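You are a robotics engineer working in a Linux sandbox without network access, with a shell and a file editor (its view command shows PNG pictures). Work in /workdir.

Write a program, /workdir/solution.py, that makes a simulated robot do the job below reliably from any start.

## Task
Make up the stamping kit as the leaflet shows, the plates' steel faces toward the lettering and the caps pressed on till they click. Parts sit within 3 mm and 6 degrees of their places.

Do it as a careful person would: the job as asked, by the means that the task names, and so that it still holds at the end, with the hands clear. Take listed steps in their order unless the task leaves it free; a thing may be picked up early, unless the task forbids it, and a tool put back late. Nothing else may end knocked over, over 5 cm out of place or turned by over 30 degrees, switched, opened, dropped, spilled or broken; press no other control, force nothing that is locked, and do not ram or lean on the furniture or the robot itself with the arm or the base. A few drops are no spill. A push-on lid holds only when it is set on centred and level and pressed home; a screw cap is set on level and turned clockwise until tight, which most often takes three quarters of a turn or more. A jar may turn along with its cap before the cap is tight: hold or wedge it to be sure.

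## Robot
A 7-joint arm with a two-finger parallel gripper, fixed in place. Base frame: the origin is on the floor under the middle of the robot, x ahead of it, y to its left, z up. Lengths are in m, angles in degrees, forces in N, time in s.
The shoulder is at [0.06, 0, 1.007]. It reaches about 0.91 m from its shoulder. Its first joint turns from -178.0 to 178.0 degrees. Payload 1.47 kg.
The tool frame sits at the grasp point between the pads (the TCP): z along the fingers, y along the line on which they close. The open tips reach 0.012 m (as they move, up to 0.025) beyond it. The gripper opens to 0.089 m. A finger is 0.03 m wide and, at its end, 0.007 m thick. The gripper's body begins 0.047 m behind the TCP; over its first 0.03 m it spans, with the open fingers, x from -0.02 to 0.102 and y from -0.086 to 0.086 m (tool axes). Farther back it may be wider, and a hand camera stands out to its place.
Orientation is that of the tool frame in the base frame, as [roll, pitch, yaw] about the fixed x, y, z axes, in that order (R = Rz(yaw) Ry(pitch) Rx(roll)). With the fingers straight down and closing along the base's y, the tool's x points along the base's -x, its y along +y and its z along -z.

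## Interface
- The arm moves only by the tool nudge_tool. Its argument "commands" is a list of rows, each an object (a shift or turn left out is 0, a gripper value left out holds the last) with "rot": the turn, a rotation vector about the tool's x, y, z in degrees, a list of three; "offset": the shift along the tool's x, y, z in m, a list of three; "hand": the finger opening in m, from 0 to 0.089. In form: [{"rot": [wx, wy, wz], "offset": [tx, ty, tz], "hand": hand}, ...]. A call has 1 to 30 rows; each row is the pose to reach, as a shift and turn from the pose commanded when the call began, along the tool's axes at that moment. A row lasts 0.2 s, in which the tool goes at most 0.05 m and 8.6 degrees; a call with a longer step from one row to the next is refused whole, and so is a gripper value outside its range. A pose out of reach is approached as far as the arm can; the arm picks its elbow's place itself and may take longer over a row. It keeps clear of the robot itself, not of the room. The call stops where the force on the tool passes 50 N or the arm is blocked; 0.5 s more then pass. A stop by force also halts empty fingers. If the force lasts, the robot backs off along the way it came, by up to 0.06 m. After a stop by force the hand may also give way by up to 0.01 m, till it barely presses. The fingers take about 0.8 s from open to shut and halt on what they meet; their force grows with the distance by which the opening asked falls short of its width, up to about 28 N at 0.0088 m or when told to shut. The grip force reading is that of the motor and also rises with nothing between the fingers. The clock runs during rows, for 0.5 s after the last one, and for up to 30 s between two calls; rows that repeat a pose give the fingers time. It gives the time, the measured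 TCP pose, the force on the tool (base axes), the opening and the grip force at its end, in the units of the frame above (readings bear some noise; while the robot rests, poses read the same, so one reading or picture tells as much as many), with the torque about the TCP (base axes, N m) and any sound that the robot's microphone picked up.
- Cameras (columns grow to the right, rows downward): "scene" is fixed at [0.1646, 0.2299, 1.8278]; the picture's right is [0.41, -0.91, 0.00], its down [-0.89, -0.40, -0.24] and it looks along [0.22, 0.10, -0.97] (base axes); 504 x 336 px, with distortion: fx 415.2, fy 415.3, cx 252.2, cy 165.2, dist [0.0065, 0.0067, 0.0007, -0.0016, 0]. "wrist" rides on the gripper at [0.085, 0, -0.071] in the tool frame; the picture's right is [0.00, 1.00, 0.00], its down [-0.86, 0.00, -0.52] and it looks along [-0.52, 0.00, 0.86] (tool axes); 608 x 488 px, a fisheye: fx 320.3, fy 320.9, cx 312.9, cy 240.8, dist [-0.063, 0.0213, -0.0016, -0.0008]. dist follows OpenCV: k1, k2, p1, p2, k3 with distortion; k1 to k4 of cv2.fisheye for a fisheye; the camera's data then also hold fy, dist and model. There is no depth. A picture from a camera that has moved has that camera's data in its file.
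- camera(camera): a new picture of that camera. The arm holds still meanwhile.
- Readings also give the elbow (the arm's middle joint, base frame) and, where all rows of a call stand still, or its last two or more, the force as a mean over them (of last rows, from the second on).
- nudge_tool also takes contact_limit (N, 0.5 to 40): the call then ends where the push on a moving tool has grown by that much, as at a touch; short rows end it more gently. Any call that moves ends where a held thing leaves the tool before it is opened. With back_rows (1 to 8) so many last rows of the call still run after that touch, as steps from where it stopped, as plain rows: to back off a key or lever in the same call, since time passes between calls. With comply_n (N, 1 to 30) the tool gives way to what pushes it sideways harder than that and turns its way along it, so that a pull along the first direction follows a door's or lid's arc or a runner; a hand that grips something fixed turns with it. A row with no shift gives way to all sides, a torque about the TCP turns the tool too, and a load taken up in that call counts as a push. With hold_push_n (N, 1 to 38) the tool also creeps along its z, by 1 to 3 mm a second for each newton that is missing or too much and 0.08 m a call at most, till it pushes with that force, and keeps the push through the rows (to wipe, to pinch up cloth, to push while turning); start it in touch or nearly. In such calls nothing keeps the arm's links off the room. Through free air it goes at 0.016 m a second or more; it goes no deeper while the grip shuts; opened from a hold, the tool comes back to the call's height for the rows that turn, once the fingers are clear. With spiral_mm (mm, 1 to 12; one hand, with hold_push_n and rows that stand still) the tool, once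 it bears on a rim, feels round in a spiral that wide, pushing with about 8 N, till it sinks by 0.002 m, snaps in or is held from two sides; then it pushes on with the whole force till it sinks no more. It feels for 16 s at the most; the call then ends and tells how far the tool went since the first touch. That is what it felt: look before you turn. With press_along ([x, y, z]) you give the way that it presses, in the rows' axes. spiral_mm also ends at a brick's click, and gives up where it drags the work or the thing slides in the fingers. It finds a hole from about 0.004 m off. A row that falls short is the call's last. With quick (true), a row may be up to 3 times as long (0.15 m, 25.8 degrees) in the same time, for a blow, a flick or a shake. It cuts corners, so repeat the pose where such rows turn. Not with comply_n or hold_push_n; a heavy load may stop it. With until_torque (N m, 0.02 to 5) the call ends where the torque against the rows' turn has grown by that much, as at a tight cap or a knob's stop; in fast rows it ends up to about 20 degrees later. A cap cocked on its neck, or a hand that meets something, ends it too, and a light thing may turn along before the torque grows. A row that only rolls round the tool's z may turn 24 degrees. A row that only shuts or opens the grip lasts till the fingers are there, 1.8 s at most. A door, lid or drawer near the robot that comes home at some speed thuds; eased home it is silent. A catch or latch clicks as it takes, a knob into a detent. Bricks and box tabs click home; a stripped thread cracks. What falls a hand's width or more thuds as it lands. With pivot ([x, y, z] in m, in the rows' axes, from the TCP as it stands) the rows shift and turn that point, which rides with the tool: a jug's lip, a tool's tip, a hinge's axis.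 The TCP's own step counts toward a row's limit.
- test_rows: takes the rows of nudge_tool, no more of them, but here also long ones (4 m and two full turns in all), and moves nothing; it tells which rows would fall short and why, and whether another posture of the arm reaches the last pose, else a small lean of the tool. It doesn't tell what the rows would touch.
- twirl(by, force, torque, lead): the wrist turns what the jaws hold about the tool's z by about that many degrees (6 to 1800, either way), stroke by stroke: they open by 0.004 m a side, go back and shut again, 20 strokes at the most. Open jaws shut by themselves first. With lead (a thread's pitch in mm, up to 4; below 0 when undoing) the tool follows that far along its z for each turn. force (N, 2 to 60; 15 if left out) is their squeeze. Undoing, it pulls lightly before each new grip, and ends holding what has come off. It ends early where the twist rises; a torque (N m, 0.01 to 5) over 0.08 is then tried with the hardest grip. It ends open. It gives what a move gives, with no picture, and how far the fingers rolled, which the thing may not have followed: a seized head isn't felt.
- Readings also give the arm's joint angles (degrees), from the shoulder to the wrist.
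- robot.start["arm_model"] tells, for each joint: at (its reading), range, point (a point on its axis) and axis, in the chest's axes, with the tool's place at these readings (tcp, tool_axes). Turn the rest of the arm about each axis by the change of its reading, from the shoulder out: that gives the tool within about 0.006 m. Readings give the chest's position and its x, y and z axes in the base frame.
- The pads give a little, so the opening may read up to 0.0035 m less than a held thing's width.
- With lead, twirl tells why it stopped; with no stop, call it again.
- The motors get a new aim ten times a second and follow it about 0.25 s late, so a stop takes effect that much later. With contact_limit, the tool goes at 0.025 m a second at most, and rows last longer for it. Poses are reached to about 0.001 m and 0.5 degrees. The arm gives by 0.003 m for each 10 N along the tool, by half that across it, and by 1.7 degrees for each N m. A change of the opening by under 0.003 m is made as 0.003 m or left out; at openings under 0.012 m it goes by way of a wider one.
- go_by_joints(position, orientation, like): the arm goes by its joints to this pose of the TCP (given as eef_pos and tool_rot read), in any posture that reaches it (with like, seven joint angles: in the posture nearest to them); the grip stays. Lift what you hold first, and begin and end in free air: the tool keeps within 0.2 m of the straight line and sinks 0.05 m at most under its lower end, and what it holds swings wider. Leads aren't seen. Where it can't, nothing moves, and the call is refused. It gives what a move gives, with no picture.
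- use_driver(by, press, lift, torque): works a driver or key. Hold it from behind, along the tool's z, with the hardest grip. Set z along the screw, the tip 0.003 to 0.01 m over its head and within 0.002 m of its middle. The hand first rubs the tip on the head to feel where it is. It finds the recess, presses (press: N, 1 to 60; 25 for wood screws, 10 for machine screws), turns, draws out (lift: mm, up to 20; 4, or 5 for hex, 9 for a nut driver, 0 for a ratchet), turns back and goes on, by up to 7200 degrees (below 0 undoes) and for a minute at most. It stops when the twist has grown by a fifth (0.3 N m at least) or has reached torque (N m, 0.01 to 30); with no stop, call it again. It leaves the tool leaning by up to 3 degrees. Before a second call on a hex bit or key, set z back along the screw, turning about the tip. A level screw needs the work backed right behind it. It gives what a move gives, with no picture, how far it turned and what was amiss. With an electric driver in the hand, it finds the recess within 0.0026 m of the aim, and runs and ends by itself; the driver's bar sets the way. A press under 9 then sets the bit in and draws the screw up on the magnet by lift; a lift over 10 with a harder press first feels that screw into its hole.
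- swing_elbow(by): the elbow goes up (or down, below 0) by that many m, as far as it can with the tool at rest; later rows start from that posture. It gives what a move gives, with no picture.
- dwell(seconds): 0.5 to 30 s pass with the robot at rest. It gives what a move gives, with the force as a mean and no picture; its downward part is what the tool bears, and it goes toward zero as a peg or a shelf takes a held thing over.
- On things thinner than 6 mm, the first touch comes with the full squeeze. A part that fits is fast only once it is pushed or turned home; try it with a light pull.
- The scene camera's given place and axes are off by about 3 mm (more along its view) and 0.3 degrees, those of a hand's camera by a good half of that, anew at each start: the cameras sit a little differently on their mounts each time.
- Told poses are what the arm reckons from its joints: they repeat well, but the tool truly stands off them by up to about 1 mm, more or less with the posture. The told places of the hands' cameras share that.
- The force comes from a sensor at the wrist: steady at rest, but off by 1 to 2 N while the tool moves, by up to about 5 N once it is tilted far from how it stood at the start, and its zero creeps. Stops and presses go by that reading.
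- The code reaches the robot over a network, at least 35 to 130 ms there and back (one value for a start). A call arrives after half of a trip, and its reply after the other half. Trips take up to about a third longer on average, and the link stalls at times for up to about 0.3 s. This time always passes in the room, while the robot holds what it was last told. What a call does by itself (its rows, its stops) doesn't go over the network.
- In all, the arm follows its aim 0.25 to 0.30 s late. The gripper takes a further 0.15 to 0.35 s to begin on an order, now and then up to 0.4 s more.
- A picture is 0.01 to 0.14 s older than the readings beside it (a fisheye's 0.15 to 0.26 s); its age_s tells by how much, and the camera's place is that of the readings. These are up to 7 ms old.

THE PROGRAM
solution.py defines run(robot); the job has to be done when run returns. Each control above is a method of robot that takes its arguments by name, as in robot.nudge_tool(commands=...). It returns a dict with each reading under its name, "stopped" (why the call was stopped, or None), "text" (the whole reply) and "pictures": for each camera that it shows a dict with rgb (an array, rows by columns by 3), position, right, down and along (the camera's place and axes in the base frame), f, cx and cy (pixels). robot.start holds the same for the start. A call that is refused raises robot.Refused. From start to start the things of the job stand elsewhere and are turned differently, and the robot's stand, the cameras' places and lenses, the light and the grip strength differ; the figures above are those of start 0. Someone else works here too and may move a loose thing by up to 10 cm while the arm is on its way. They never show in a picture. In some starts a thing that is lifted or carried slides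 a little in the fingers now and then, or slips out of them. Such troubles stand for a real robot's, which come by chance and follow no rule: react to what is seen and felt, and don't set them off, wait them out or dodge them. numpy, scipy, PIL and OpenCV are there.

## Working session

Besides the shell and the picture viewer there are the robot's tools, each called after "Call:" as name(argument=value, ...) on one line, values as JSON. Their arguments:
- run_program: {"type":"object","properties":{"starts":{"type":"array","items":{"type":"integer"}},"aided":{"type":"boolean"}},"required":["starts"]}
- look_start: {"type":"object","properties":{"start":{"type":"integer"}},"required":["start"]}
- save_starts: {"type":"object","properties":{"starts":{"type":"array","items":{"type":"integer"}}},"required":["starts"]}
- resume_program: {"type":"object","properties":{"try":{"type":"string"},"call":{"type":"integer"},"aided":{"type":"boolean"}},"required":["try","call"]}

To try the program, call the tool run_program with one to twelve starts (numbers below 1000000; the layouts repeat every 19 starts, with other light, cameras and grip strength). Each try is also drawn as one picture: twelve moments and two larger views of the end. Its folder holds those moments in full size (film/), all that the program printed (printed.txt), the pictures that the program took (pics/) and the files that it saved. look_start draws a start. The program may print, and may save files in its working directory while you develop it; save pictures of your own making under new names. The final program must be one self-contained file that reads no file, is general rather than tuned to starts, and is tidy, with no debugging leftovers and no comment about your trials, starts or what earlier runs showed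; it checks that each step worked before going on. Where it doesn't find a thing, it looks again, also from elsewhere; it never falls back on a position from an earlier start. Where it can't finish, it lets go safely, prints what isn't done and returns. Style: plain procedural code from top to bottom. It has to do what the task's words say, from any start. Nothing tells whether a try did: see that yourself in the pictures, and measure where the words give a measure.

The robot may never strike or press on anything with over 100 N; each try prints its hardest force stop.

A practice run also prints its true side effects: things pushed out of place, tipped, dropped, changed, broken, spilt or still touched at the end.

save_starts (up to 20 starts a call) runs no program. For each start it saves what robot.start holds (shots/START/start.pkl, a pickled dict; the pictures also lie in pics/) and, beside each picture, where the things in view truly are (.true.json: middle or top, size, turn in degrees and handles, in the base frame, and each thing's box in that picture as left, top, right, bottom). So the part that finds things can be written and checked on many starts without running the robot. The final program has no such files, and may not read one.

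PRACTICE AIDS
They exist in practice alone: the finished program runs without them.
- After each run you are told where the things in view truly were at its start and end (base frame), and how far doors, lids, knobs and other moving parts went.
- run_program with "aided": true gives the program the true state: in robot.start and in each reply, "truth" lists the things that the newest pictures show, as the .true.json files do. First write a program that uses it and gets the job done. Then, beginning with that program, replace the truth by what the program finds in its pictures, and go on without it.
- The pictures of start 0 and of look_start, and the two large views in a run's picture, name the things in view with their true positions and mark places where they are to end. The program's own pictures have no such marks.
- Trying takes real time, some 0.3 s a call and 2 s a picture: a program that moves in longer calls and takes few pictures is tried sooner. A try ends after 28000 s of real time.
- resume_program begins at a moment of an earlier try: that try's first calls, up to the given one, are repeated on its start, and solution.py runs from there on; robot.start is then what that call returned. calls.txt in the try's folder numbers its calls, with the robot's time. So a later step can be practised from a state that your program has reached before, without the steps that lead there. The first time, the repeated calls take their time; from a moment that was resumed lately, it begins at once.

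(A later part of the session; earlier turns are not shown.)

```bash
cd /workdir; ls -R runs | head; python3 -c "
import cv2
im=cv2.imread('runs/002_start14/pics/000_scene.png'); print(im.shape); cv2.imwrite('/tmp/a.png',cv2.resize(im,None,fx=3,fy=3,interpolation=cv2.INTER_CUBIC))
"; python3 - <<'E'
import pickle,numpy as np
for s in range(19):
    st=pickle.load(open(f'/workdir/shots/{s}/start.pkl','rb'))
    w=st['pictures']['wrist']; c=st['pictures']['scene']
    print(s,np.round(w['position']-st['eef_pos'],4),w['along'],w['f'],w['cx'],w['cy'],w['dist'],'|',c['position'],c['f'],c['rgb'].shape, st['joint angles'])
E
```

```text
runs:
002_start14

runs/002_start14:
pics

runs/002_start14/pics:
000_scene.json
000_scene.png
000_wrist.json
(336, 504, 3)
0 [-0.085  -0.0001  0.0699] [ 0.515  -0.0015 -0.8571] 320.3 312.9 240.8 [-0.063   0.0213 -0.0016 -0.0008] | [0.1646 0.2299 1.8278] 415.2 (336, 504, 3) [71.8, -52.8, -48.1, 124.3, -36.5, 95.8, -146.2]
1 [-0.0851  0.0001  0.07  ] [ 0.5154 -0.     -0.857 ] 320.3 312.9 240.8 [-0.063   0.0213 -0.0016 -0.0008] | [0.097  0.2329 2.1319] 414.8 (336, 504, 3) [92.5, -43.2, -63.3, 122.4, -38.1, 82.5, -137.0]
2 [-0.0852  0.      0.0699] [ 0.5163 -0.0011 -0.8563] 320.3 312.9 240.8 [-0.063   0.0213 -0.0016 -0.0008] | [0.0191 0.2236 2.1193] 452.2 (336, 504, 3) [45.9, 2.6, 1.3, 94.4, -0.1, 83.0, -132.7]
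3 [-0.0853 -0.0001  0.0697] [ 0.5173  0.0009 -0.8558] 320.3 312.9 240.8 [-0.063   0.0213 -0.0016 -0.0008] | [ 0.1742 -0.2302  1.8347] 344.5 (336, 504, 3) [30.7, -5.6, -3.2, 117.9, -0.4, 67.6, -152.3]
4 [-0.0851 -0.0002  0.0702] [ 5.180e-01 -4.000e-04 -8.554e-01] 320.3 312.9 240.8 [-0.063   0.0213 -0.0016 -0.0008] | [ 0.3295 -0.0824  1.7824] 426.7 (336, 504, 3) [85.4, -38.9, -60.9, 113.8, -33.3, 88.0, -147.7]
5 [-0.0853 -0.0002  0.0701] [ 0.5168 -0.0011 -0.8561] 320.3 312.9 240.8 [-0.063   0.0213 -0.0016 -0.0008] | [0.4401 0.0135 1.8367] 383.7 (336, 504, 3) [85.7, -40.1, -64.2, 115.5, -35.6, 85.7, -148.8]
6 [-0.0851 -0.0001  0.0698] [ 0.5164  0.     -0.8564] 320.3 312.9 240.8 [-0.063   0.0213 -0.0016 -0.0008] | [-0.0967 -0.0957  2.1336] 452.2 (336, 504, 3) [73.9, -32.5, -38.2, 117.5, -19.4, 89.2, -139.4]
7 [-0.0849 -0.0001  0.0697] [ 5.17e-01  2.00e-04 -8.56e-01] 320.3 312.9 240.8 [-0.063   0.0213 -0.0016 -0.0008] | [ 0.0358 -0.7576  1.4595] 363.1 (336, 504, 3) [-54.7, -8.2, 31.2, 111.7, 4.4, 75.4, 155.2]
8 [-0.0854 -0.0001  0.0695] [ 0.5189  0.0011 -0.8549] 320.3 312.9 240.8 [-0.063   0.0213 -0.0016 -0.0008] | [ 0.1167 -1.1584  1.5434] 452.2 (336, 504, 3) [68.3, -36.8, -35.5, 129.4, -20.6, 82.3, -138.6]
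9 [-0.0851  0.0002  0.0703] [ 0.5167 -0.001  -0.8562] 320.3 312.9 240.8 [-0.063   0.0213 -0.0016 -0.0008] | [ 0.3989 -0.0181  1.7986] 300.2 (336, 504, 3) [64.6, -27.7, 0.9, 123.1, 0.4, 84.6, -114.7]
10 [-0.0849 -0.0002  0.0699] [ 0.5166  0.0018 -0.8562] 320.3 312.9 240.8 [-0.063   0.0213 -0.0016 -0.0008] | [0.1267 0.1525 1.771 ] 378.0 (336, 504, 3) [101.9, -57.2, -71.6, 111.1, -52.9, 92.9, -140.6]
11 [-0.0849  0.      0.0698] [ 5.160e-01  6.000e-04 -8.566e-01] 320.3 312.9 240.8 [-0.063   0.0213 -0.0016 -0.0008] | [0.1135 0.192  2.1028] 442.0 (336, 504, 3) [93.5, -34.7, -61.3, 123.1, -30.7, 77.3, -135.3]
12 [-0.085  -0.0001  0.0697] [ 5.158e-01  1.000e-04 -8.566e-01] 320.3 312.9 240.8 [-0.063   0.0213 -0.0016 -0.0008] | [ 0.347  -0.1929  1.7581] 373.0 (336, 504, 3) [54.3, -8.8, 0.2, 121.8, 0.0, 67.1, -125.5]
13 [-0.0851  0.0003  0.0701] [ 0.5168  0.0012 -0.856 ] 320.3 312.9 240.8 [-0.063   0.0213 -0.0016 -0.0008] | [0.1179 0.3602 1.6169] 391.2 (336, 504, 3) [-39.1, -17.4, 10.3, 116.9, 3.1, 80.2, 150.2]
14 [-0.0851 -0.0003  0.07  ] [ 5.177e-01 -7.000e-04 -8.556e-01] 320.3 312.9 240.8 [-0.063   0.0213 -0.0016 -0.0008] | [ 0.317  -0.3667  1.5322] 420.3 (336, 504, 3) [85.7, -15.6, 0.2, 112.7, 0.0, 82.8, -94.2]
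15 [-0.0852  0.0001  0.0699] [ 5.17e-01 -8.00e-04 -8.56e-01] 320.3 312.9 240.8 [-0.063   0.0213 -0.0016 -0.0008] | [0.283  0.0109 2.1088] 452.2 (336, 504, 3) [64.0, -16.1, -30.9, 117.6, -8.4, 76.5, -143.9]
16 [-0.0852  0.0001  0.0697] [ 0.5179 -0.0017 -0.8554] 320.3 312.9 240.8 [-0.063   0.0213 -0.0016 -0.0008] | [ 0.5697 -0.1197  1.7733] 320.4 (336, 504, 3) [59.6, -26.0, 1.1, 126.1, 0.5, 79.9, -119.5]
17 [-0.0846 -0.0003  0.0698] [ 5.167e-01  2.000e-04 -8.562e-01] 320.3 312.9 240.8 [-0.063   0.0213 -0.0016 -0.0008] | [0.2758 0.2127 1.8163] 452.2 (336, 504, 3) [86.6, -35.4, -50.8, 122.3, -26.8, 82.8, -134.7]
18 [-0.085  -0.0001  0.0695] [ 0.516   0.0009 -0.8567] 320.3 312.9 240.8 [-0.063   0.0213 -0.0016 -0.0008] | [0.357  0.0942 1.8477] 368.7 (336, 504, 3) [92.6, -37.1, -63.0, 122.8, -33.2, 78.4, -137.3]
```

View /tmp/a.png

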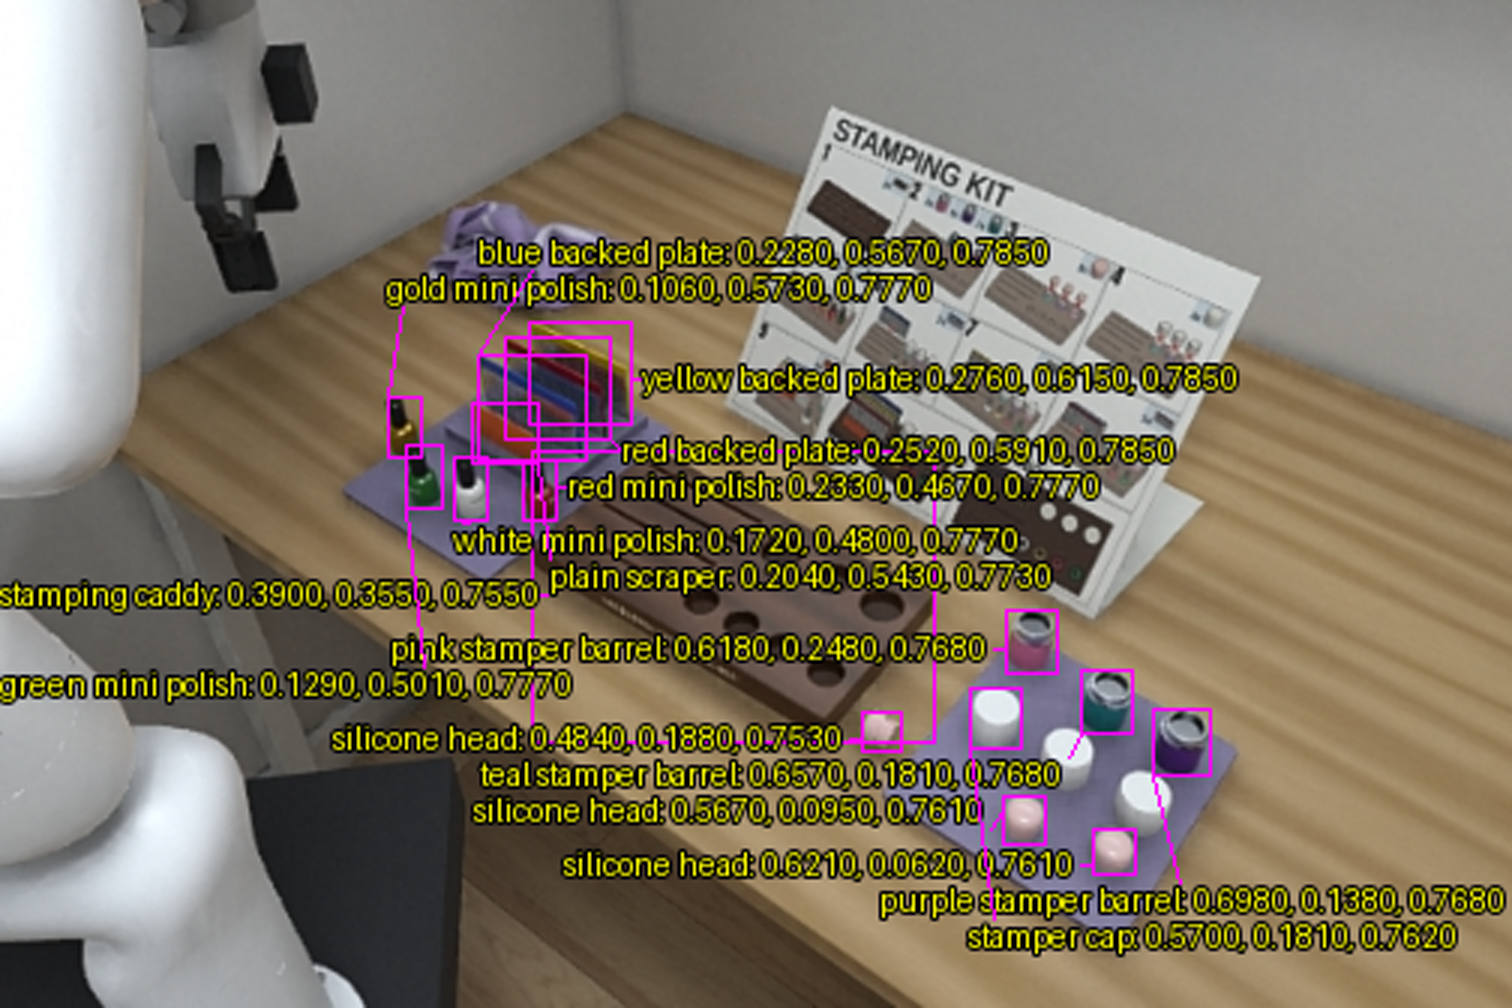

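```bash
cd /workdir; cat > dev/explib.py <<'E'
import pickle, math, time
import numpy as np, cv2
from scipy.spatial.transform import Rotation as Rot
S={}
LOG=[]
def note(r):
    S['r']=r; S['p']=np.array(r['eef_pos'],float); S['R']=Rot.from_euler('xyz',r['tool_rot'],degrees=True).as_matrix()
    return r
def rows_to(p,R,step=0.04,turn=7.5,hand=None):
    d=S['R'].T@(np.array(p)-S['p']); w=Rot.from_matrix(S['R'].T@R).as_rotvec(degrees=True)
    n=max(1,int(math.ceil(max(np.linalg.norm(d)/step,np.linalg.norm(w)/turn))))
    rows=[{'offset':list(d*k/n),'rot':list(w*k/n)} for k in range(1,n+1)]
    if hand is not None:
        for r in rows: r['hand']=hand
    return rows
def move(p,R,step=0.04,turn=7.5,hand=None,**kw):
    for _ in range(5):
        rows=rows_to(p,R,step,turn,hand)
        r=note(S['robot'].nudge_tool(commands=rows[:30],**kw))
        if len(rows)<=30 or r['stopped']: break
    return r
def frame(yaw,tilt=0):
    # yaw: heading that the camera looks to; tilt>0 fingers lean forward (to the heading)
    return Rot.from_euler('z',yaw,degrees=True).as_matrix()@Rot.from_euler('y',-tilt,degrees=True).as_matrix()@np.diag([-1.,1,-1])
def snap(name='wrist',tag=''):
    r=note(S['robot'].camera(camera=name))
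    LOG.append((tag,r)); return r
def view(target,yaw,elev,dist,tag=''):
    R=frame(yaw,59-elev)
    cam=np.array(target)-dist*(R@np.array([-.5165,0,.8563]))
    p=cam-R@np.array([.085,0,-.07])
    r=move(p,R)
    print(tag,'err',np.round(S['p']-p,4),r['stopped'],r['joint angles'])
    return snap(tag=tag)
def dump():
    pickle.dump(LOG,open('log.pkl','wb'))
E
cat dev/explib.py > solution.py; cat >> solution.py <<'E'
def run(robot):
    S['robot']=robot; note(robot.start)
    T={t['name']:t for t in robot.start['truth']}
    print(T.keys())
    c=np.array([0.39,0.355,0.77]); u=np.array([.7071,.7071,0]); v=np.array([.7071,-.7071,0])
    L=c+0.21*u+np.array([0,0,0.12])
    move(S['p']+[0,0,0.05],S['R'])
    r=view(L,45,30,0.36,'leaf'); print(r['text'])
    for dv in (-0.12,0,0.12):
        view(L+dv*v+0.04*u+[0,0,0.05],45,30,0.2,'leaf hi')
    for dv in (0.12,0,-0.12):
        view(L+dv*v-0.03*u+[0,0,-0.05],45,35,0.2,'leaf lo')
    move(S['p']+[0,0,0.05]-0.05*u,S['R'])
    view(c,45,60,0.3,'caddy')
    view(c,45,85,0.3,'caddy')
    view([0.24,0.57,0.78],45,50,0.25,'rack')
    view([0.24,0.57,0.78],100,55,0.25,'rack')
    view([0.15,0.5,0.77],70,50,0.2,'pol')
    move(S['p']+[0,0,0.1],S['R'])
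    view([0.6,0.15,0.77],20,59,0.3,'mat')
    view([0.484,0.188,0.753],20,59,0.17,'head')
    view([0.484,0.188,0.753],-20,45,0.17,'head')
    view([0.657,0.181,0.77],0,45,0.18,'barrel')
    view([0.657,0.181,0.77],0,70,0.19,'barrel')
    snap('scene')
    dump()
E
```

```text
(no output)
```

Call:
run_program(starts=[14], aided=true)

```text
start 14: the program crashed; ended at 4 s after 3 calls; force stops 0; side effects: none; picture: runs/003_start14/film.png
truly, at the start (base frame, m): stamping caddy middle [0.39, 0.355, 0.755], turned -45.0 degrees; teal stamper barrel middle [0.657, 0.181, 0.768], turned -46.0 degrees; silicone head middle [0.484, 0.188, 0.753], turned 47.0 degrees; purple stamper barrel middle [0.698, 0.138, 0.768], turned -46.0 degrees; silicone head middle [0.567, 0.095, 0.761], turned -46.0 degrees; pink stamper barrel middle [0.618, 0.248, 0.768], turned 15.0 degrees; silicone head middle [0.621, 0.062, 0.761], turned 52.0 degrees; white mini polish middle [0.172, 0.48, 0.777], turned 42.0 degrees; gold mini polish middle [0.106, 0.573, 0.777], turned 9.0 degrees; red mini polish middle [0.233, 0.467, 0.777], turned 82.0 degrees; green mini polish middle [0.129, 0.501, 0.777], turned -45.0 degrees; blue backed plate middle [0.228, 0.567, 0.785], turned -45.0 degrees; yellow backed plate middle [0.276, 0.615, 0.785], turned -45.0 degrees; red backed plate middle [0.252, 0.591, 0.785], turned -45.0 degrees; plain scraper middle [0.204, 0.543, 0.773], turned -45.0 degrees; stamper cap middle [0.57, 0.181, 0.762], turned -46.0 degrees
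truly, at the end (base frame, m): stamping caddy middle [0.39, 0.355, 0.755], turned -45.0 degrees; teal stamper barrel middle [0.657, 0.181, 0.768], turned -46.0 degrees; silicone head middle [0.484, 0.188, 0.753], turned 47.0 degrees; purple stamper barrel middle [0.698, 0.138, 0.768], turned -46.0 degrees; silicone head middle [0.567, 0.095, 0.761], turned -46.0 degrees; pink stamper barrel middle [0.618, 0.248, 0.768], turned 15.0 degrees; silicone head middle [0.621, 0.062, 0.761], turned 52.0 degrees; white mini polish middle [0.172, 0.48, 0.777], turned 42.0 degrees; gold mini polish middle [0.106, 0.573, 0.777], turned 9.0 degrees; red mini polish middle [0.233, 0.467, 0.777], turned 82.0 degrees; green mini polish middle [0.129, 0.501, 0.777], turned -45.0 degrees; blue backed plate middle [0.228, 0.567, 0.785], turned -45.0 degrees; yellow backed plate middle [0.276, 0.615, 0.785], turned -45.0 degrees; red backed plate middle [0.252, 0.591, 0.785], turned -45.0 degrees; plain scraper middle [0.204, 0.543, 0.773], turned -45.0 degrees; stamper cap middle [0.57, 0.181, 0.762], turned -46.0 degrees
dict_keys(['stamping caddy', 'teal stamper barrel', 'silicone head', 'purple stamper barrel', 'pink stamper barrel', 'white mini polish', 'gold mini polish', 'red mini polish', 'green mini polish', 'blue backed plate', 'yellow backed plate', 'red backed plate', 'plain scraper', 'stamper cap'])
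leaf err [-0.0001  0.0006 -0.0002] None [79.3, -20.1, -29.2, 131.8, -19.3, 38.1, -163.5]
Traceback (most recent call last):
  File "solution.py", line 44, in run
    r=view(L,45,30,0.36,'leaf'); print(r['text'])
  File "solution.py", line 34, in view
    return snap(tag=tag)
  File "solution.py", line 26, in snap
    r=note(S['robot'].camera(camera=name))
  File "solution.py", line 7, in note
    S['r']=r; S['p']=np.array(r['eef_pos'],float); S['R']=Rot.from_euler('xyz',r['tool_rot'],degrees=True).as_matrix()
                              ~^^^^^^^^^^^
KeyError: 'eef_pos'
```

```bash
cd /workdir; ls -R runs/003_start14; cat runs/003_start14/calls.txt; sed -i "s/r=note(S\['robot'\].camera(camera=name))/r=S['robot'].camera(camera=name); r['tcp']=(S['p'].copy(),S['R'].copy())/" dev/explib.py solution.py; sed -i "s/print(r\['text'\])/print(r['text'], r.keys(), S['r'].keys(), S['r']['text'], S['r']['pictures'].keys())/" solution.py
```

```text
runs/003_start14:
calls.txt
film
film.png
pics
printed.txt
solution.py

runs/003_start14/film:
00_0s.png
01_0s.png
02_0s.png
03_0s.png
04_0s.png
05_0s.png
06_4s.png
07_4s.png
08_4s.png
09_4s.png
10_4s.png
11_4s.png

runs/003_start14/pics:
000_scene.json
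000_scene.png
000_wrist.json
000_wrist.png
003_wrist.json
003_wrist.png
1 1.0 s nudge_tool
2 3.4 s nudge_tool
3 3.5 s camera
```

Call:
run_program(starts=[14], aided=true)

```text
start 14: the program ran to its end; ended at 38 s after 38 calls; force stops 0; side effects: none; picture: runs/004_start14/film.png
truly, at the start (base frame, m): stamping caddy middle [0.39, 0.355, 0.755], turned -45.0 degrees; teal stamper barrel middle [0.657, 0.181, 0.768], turned -46.0 degrees; silicone head middle [0.484, 0.188, 0.753], turned 47.0 degrees; purple stamper barrel middle [0.698, 0.138, 0.768], turned -46.0 degrees; silicone head middle [0.567, 0.095, 0.761], turned -46.0 degrees; pink stamper barrel middle [0.618, 0.248, 0.768], turned 15.0 degrees; silicone head middle [0.621, 0.062, 0.761], turned 52.0 degrees; white mini polish middle [0.172, 0.48, 0.777], turned 42.0 degrees; gold mini polish middle [0.106, 0.573, 0.777], turned 9.0 degrees; red mini polish middle [0.233, 0.467, 0.777], turned 82.0 degrees; green mini polish middle [0.129, 0.501, 0.777], turned -45.0 degrees; blue backed plate middle [0.228, 0.567, 0.785], turned -45.0 degrees; yellow backed plate middle [0.276, 0.615, 0.785], turned -45.0 degrees; red backed plate middle [0.252, 0.591, 0.785], turned -45.0 degrees; plain scraper middle [0.204, 0.543, 0.773], turned -45.0 degrees; stamper cap middle [0.57, 0.181, 0.762], turned -46.0 degrees
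truly, at the end (base frame, m): stamping caddy middle [0.39, 0.355, 0.755], turned -45.0 degrees; teal stamper barrel middle [0.657, 0.181, 0.768], turned -46.0 degrees; silicone head middle [0.484, 0.188, 0.753], turned 47.0 degrees; purple stamper barrel middle [0.698, 0.138, 0.768], turned -46.0 degrees; silicone head middle [0.567, 0.095, 0.761], turned -46.0 degrees; pink stamper barrel middle [0.618, 0.248, 0.768], turned 15.0 degrees; silicone head middle [0.621, 0.062, 0.761], turned 52.0 degrees; white mini polish middle [0.172, 0.48, 0.777], turned 42.0 degrees; gold mini polish middle [0.106, 0.573, 0.777], turned 9.0 degrees; red mini polish middle [0.233, 0.467, 0.777], turned 82.0 degrees; green mini polish middle [0.129, 0.501, 0.777], turned -45.0 degrees; blue backed plate middle [0.228, 0.567, 0.785], turned -45.0 degrees; yellow backed plate middle [0.276, 0.615, 0.785], turned -45.0 degrees; red backed plate middle [0.252, 0.591, 0.785], turned -45.0 degrees; plain scraper middle [0.204, 0.543, 0.773], turned -45.0 degrees; stamper cap middle [0.57, 0.181, 0.762], turned -46.0 degrees
mper barrel', 'pink stamper barrel', 'white mini polish', 'gold mini polish', 'red mini polish', 'green mini polish', 'blue backed plate', 'yellow backed plate', 'red backed plate', 'plain scraper', 'stamper cap'])
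leaf err [ 0.0001  0.0006 -0.0004] None [79.6, -20.0, -29.6, 131.4, -18.7, 38.6, -164.4]
taken dict_keys(['stopped', 'text', 'taken', 'truth', 'pictures', 'tcp']) dict_keys(['stopped', 'text', 'time_s', 'eef_pos', 'tool_rot', 'ft_force', 'ft_torque', 'finger_gap', 'finger_force', 'joint angles', 'elbow', "joints allow a turn about the tool's z of", 'chest position', 'chest axes', 'truth', 'pictures']) time_s: 3.4
eef_pos: [0.3945, 0.36, 1.0491]
tool_rot: [-180.0, 28.6, -134.7]
ft_force: [0.3, -0.1, 0.1]
ft_torque: [0.03, 0.04, 0.03]
finger_gap: 0.0888
finger_force: 0.0
joint angles: [79.6, -20.0, -29.6, 131.4, -18.7, 38.6, -164.4]
elbow: [0.075, -0.061, 1.2978]
joints allow a turn about the tool's z of: [360.0, -40.0]
chest position: [-0.0002, -0.0, 1.007]
chest axes: [[1.0, 0.0, 0.0], [0.0, 1.0, -0.0001], [0.0, 0.0001, 1.0]] dict_keys([])
leaf hi err [0.0013 0.0004 0.0026] None [81.9, 23.3, -28.7, 91.5, 7.2, 39.2, -171.1]
leaf hi err [-0.0019  0.0005 -0.0008] None [41.8, 17.6, 5.8, 97.2, -4.5, 36.2, -175.3]
leaf hi err [ 0.0013 -0.0008  0.0005] None [-4.7, 27.2, 48.4, 93.0, -23.8, 40.6, -175.2]
leaf lo err [-0.0001 -0.0006 -0.0002] None [-18.2, 27.8, 57.4, 111.2, -33.8, 32.6, -168.3]
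leaf lo err [ 0.0004  0.0003 -0.0003] None [-4.5, 24.5, 55.2, 112.9, -38.0, 32.8, -152.5]
leaf lo err [-0.0002 -0.001  -0.0003] None [12.7, 26.3, 51.5, 108.3, -44.0, 37.5, -136.6]
caddy err [-0.0008  0.0008  0.0009] None [63.9, -8.9, -15.6, 127.4, -2.7, 62.0, -174.9]
caddy err [-0.0102 -0.0106 -0.0025] None [175.2, -60.0, -89.6, 82.0, -47.4, 112.1, -143.4]
rack err [ 0.0988 -0.081   0.0256] None [175.3, -51.2, -89.7, 103.0, -47.1, 85.7, -129.8]
rack err [ 0.0427 -0.0734  0.0204] None [175.2, -51.2, -89.5, 103.4, -47.6, 85.3, -130.5]
pol err [ 0.0441 -0.0067  0.0209] None [175.5, -36.8, -92.2, 124.5, -46.4, 57.8, -134.8]
mat err [ 0.0008 -0.0007 -0.0006] None [121.8, -49.9, -84.0, 108.9, -50.0, 82.7, -149.9]
head err [ 0.0002  0.0016 -0.0006] None [129.2, -53.6, -95.5, 124.4, -61.2, 66.5, -134.3]
head err [-0.0006 -0.0005 -0.0001] None [128.0, -39.0, -95.5, 135.1, -68.5, 54.2, -82.3]
barrel err [ 0.0005  0.001  -0.0005] None [141.4, -54.0, -106.7, 104.2, -68.8, 60.7, -121.3]
barrel err [-0.0004 -0.0006  0.0005] None [163.9, -65.7, -111.7, 61.0, -51.9, 93.0, -141.4]
```

```bash
cd /workdir; ls runs/004_start14 runs/004_start14/pics | tr '\n' ' '; cat > dev/mont.py <<'E'
import sys,cv2,numpy as np
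def mont(files,out,cols=3,scale=1.0):
    ims=[]
    for f in files:
        im=cv2.imread(f) if isinstance(f,str) else f
        if scale!=1: im=cv2.resize(im,None,fx=scale,fy=scale,interpolation=cv2.INTER_CUBIC if scale>1 else cv2.INTER_AREA)
        else: im=im.copy()
        if isinstance(f,str): cv2.putText(im,f.split('/')[-1][:9],(5,20),0,0.6,(0,0,255),2)
        ims.append(im)
    h=max(i.shape[0] for i in ims); w=max(i.shape[1] for i in ims)
    rows=(len(ims)+cols-1)//cols
    M=np.zeros((h*rows,w*cols,3),np.uint8)
    for k,i in enumerate(ims): M[k//cols*h:k//cols*h+i.shape[0],k%cols*w:k%cols*w+i.shape[1]]=i
    cv2.imwrite(out,M)
if __name__=='__main__':
    mont(sys.argv[4:],sys.argv[1],int(sys.argv[2]),float(sys.argv[3]))
E
F=(runs/004_start14/pics/0*wrist.png); python3 dev/mont.py /tmp/a.png 3 1.1 ${F[@]:2:6};  python3 dev/mont.py /tmp/b.png 3 1.1 ${F[1]} ${F[@]:8:5}; python3 dev/mont.py /tmp/c.png 3 1.1 ${F[@]:13:5}
```

```text
runs/004_start14: calls.txt film film.png log.pkl pics printed.txt solution.py  runs/004_start14/pics: 000_scene.json 000_scene.png 000_wrist.json 000_wrist.png 003_wrist.json 003_wrist.png 006_wrist.json 006_wrist.png 008_wrist.json 008_wrist.png 010_wrist.json 010_wrist.png 013_wrist.json 013_wrist.png 015_wrist.json 015_wrist.png 017_wrist.json 017_wrist.png 021_wrist.json 021_wrist.png 024_wrist.json 024_wrist.png 026_wrist.json 026_wrist.png 028_wrist.json 028_wrist.png 030_wrist.json 030_wrist.png 034_wrist.json 034_wrist.png 036_wrist.json 036_wrist.png 039_wrist.json 039_wrist.png 041_wrist.json 041_wrist.png 043_wrist.json 043_wrist.png 044_scene.json 044_scene.png 
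```

View /tmp/a.png

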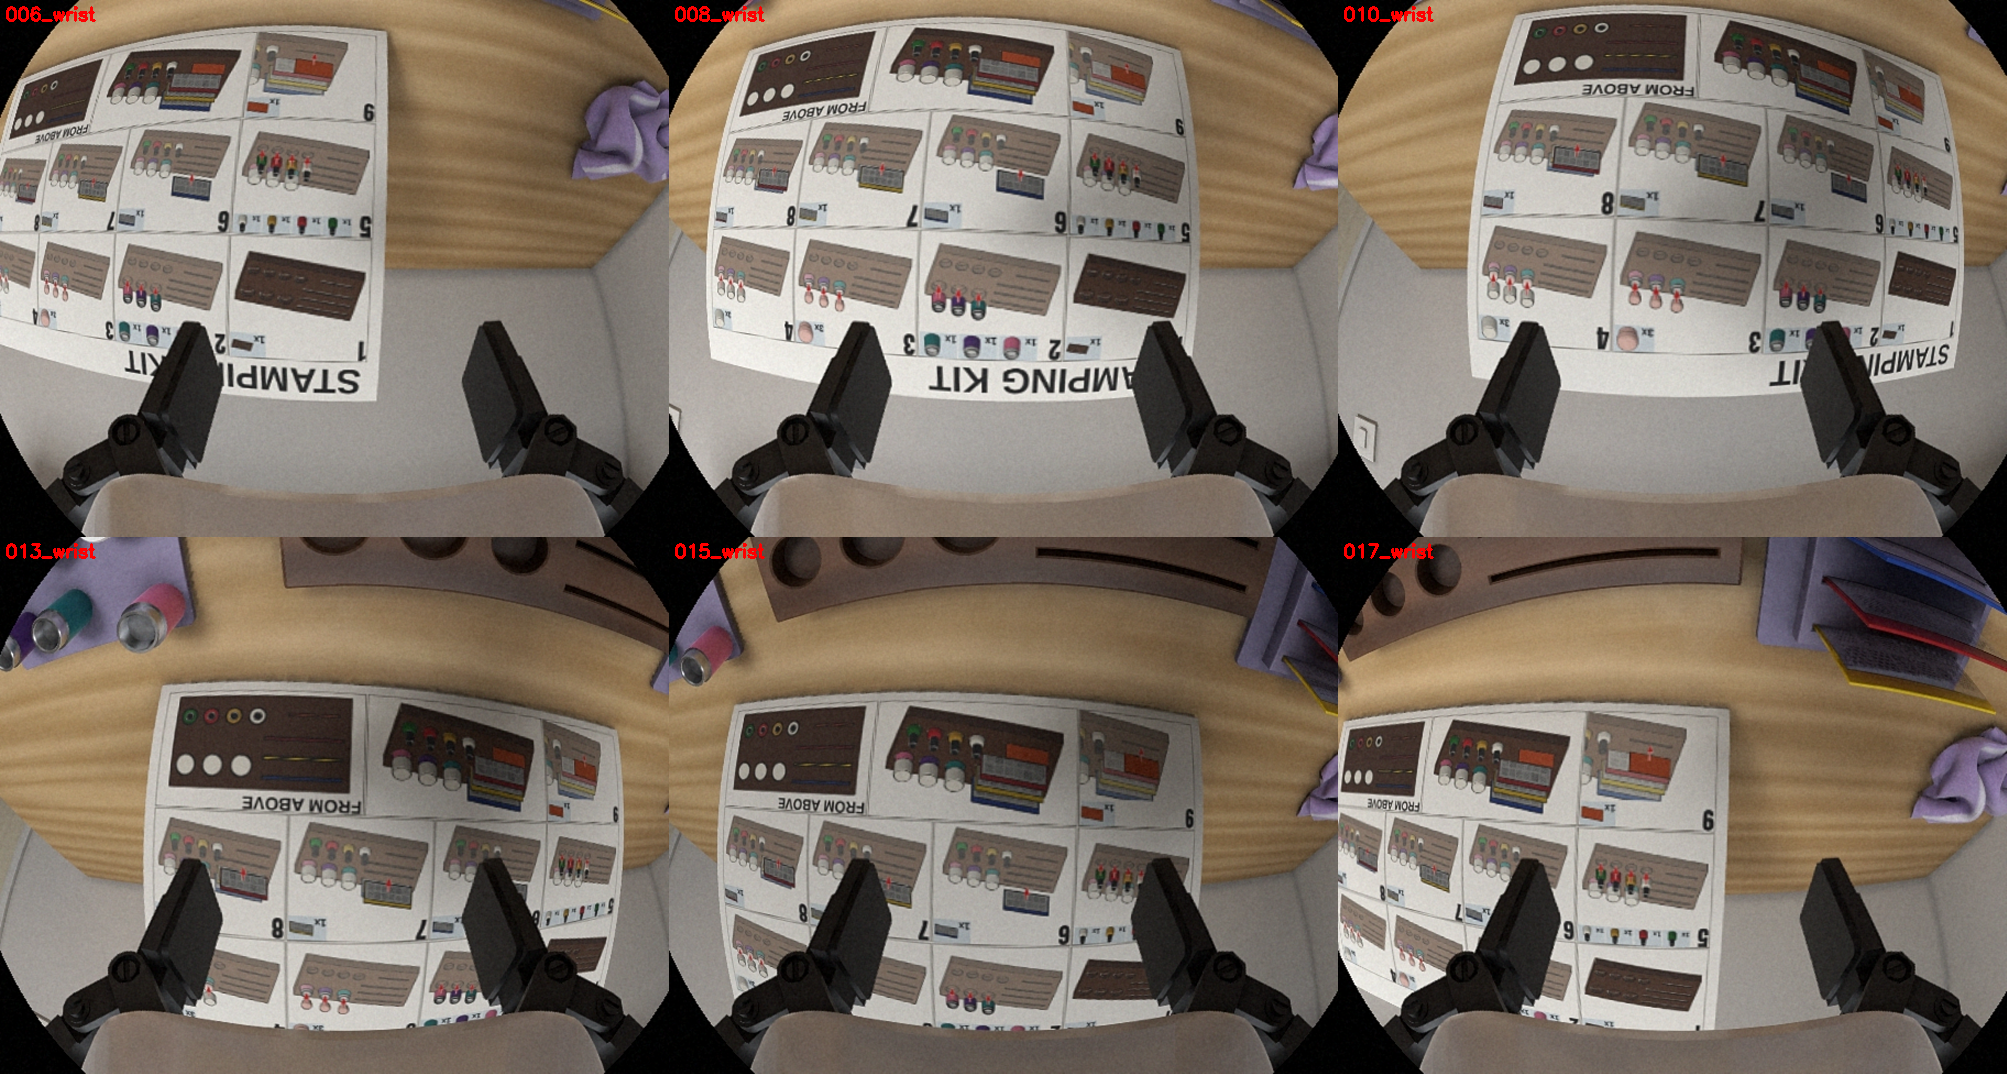

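View /tmp/b.png

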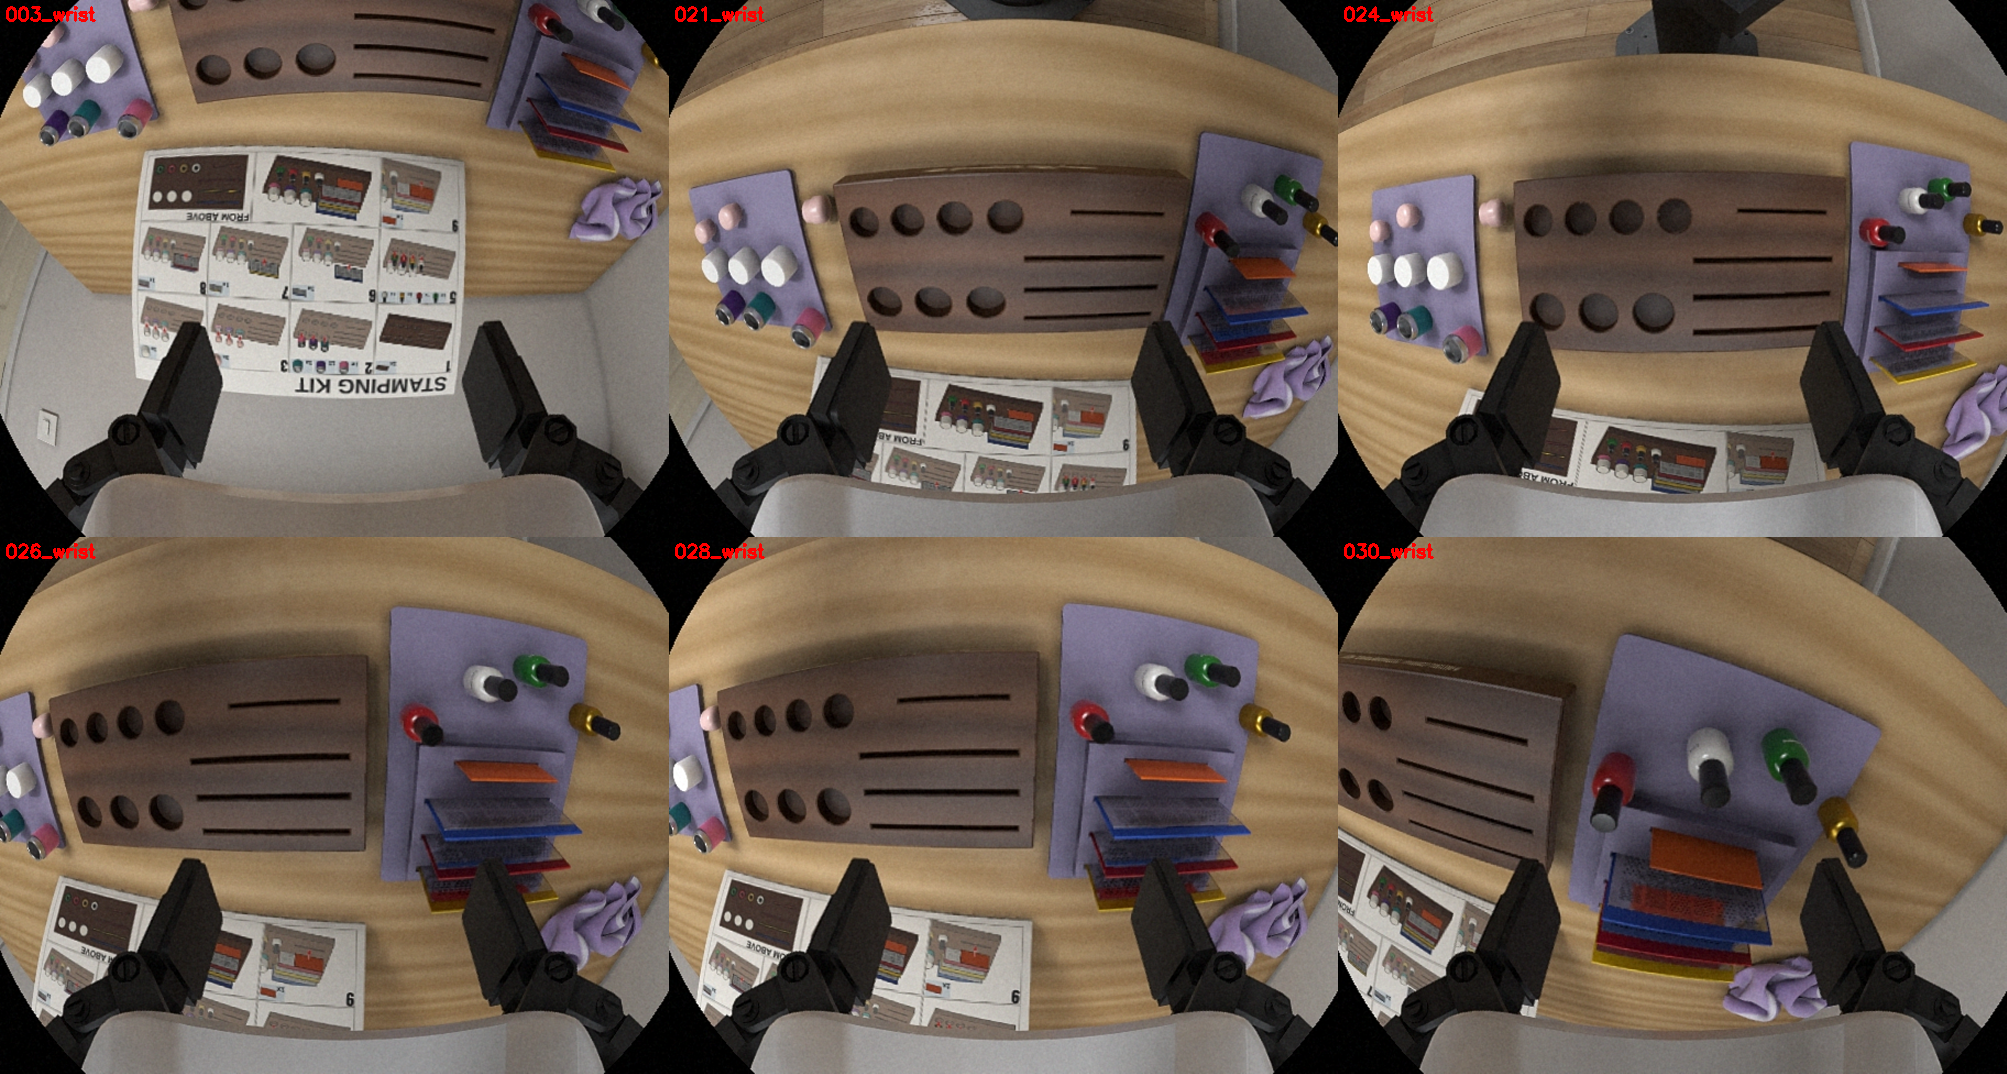

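View /tmp/c.png

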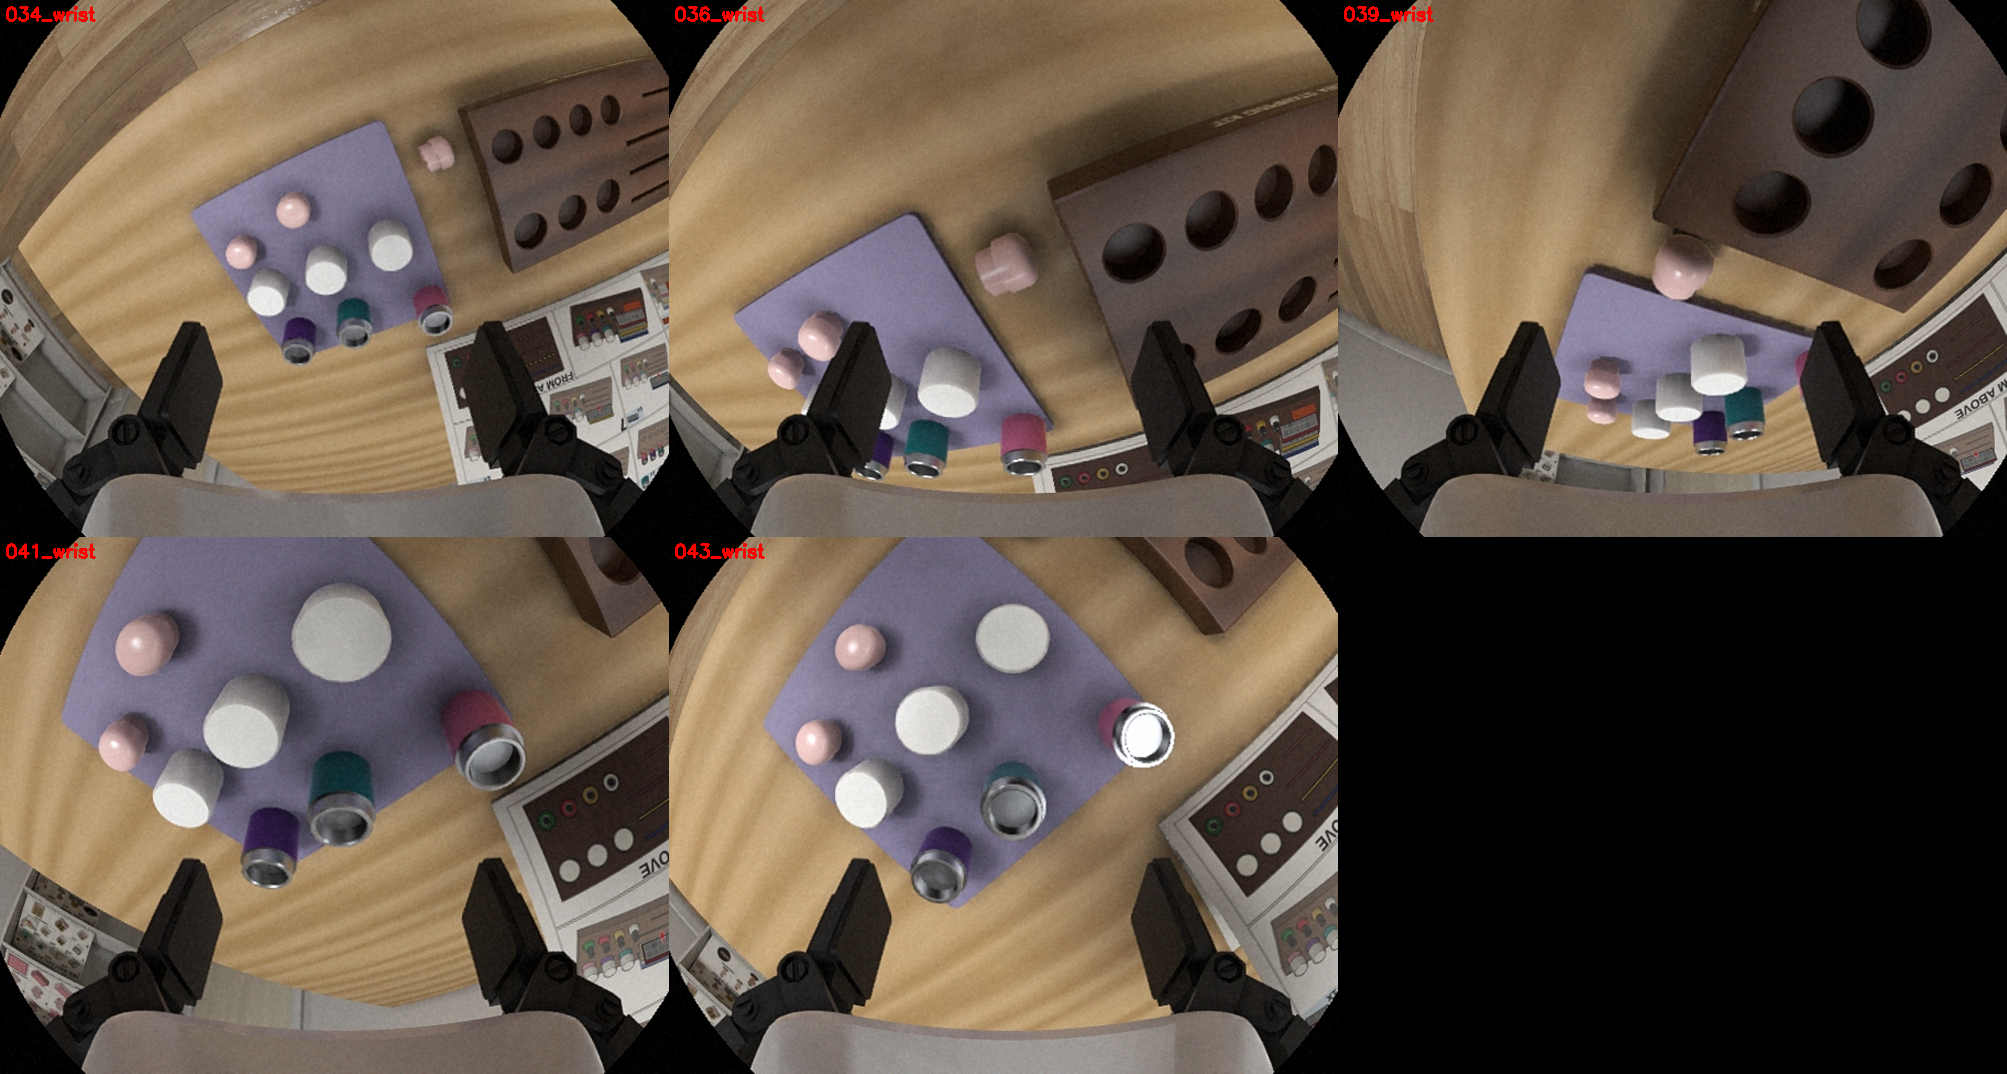

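```bash
cd /workdir; python3 - <<'E'
import cv2,numpy as np
a=cv2.imread('runs/004_start14/pics/008_wrist.png')[::-1,::-1]
b=cv2.imread('runs/004_start14/pics/015_wrist.png')[::-1,::-1]
a=a[120:480,120:580]; b=b[230:345,120:580]
cv2.imwrite('/tmp/a.png',cv2.resize(np.vstack([a,b]),None,fx=3.4,fy=3.4,interpolation=cv2.INTER_CUBIC))
E
```

```text
(no output)
```

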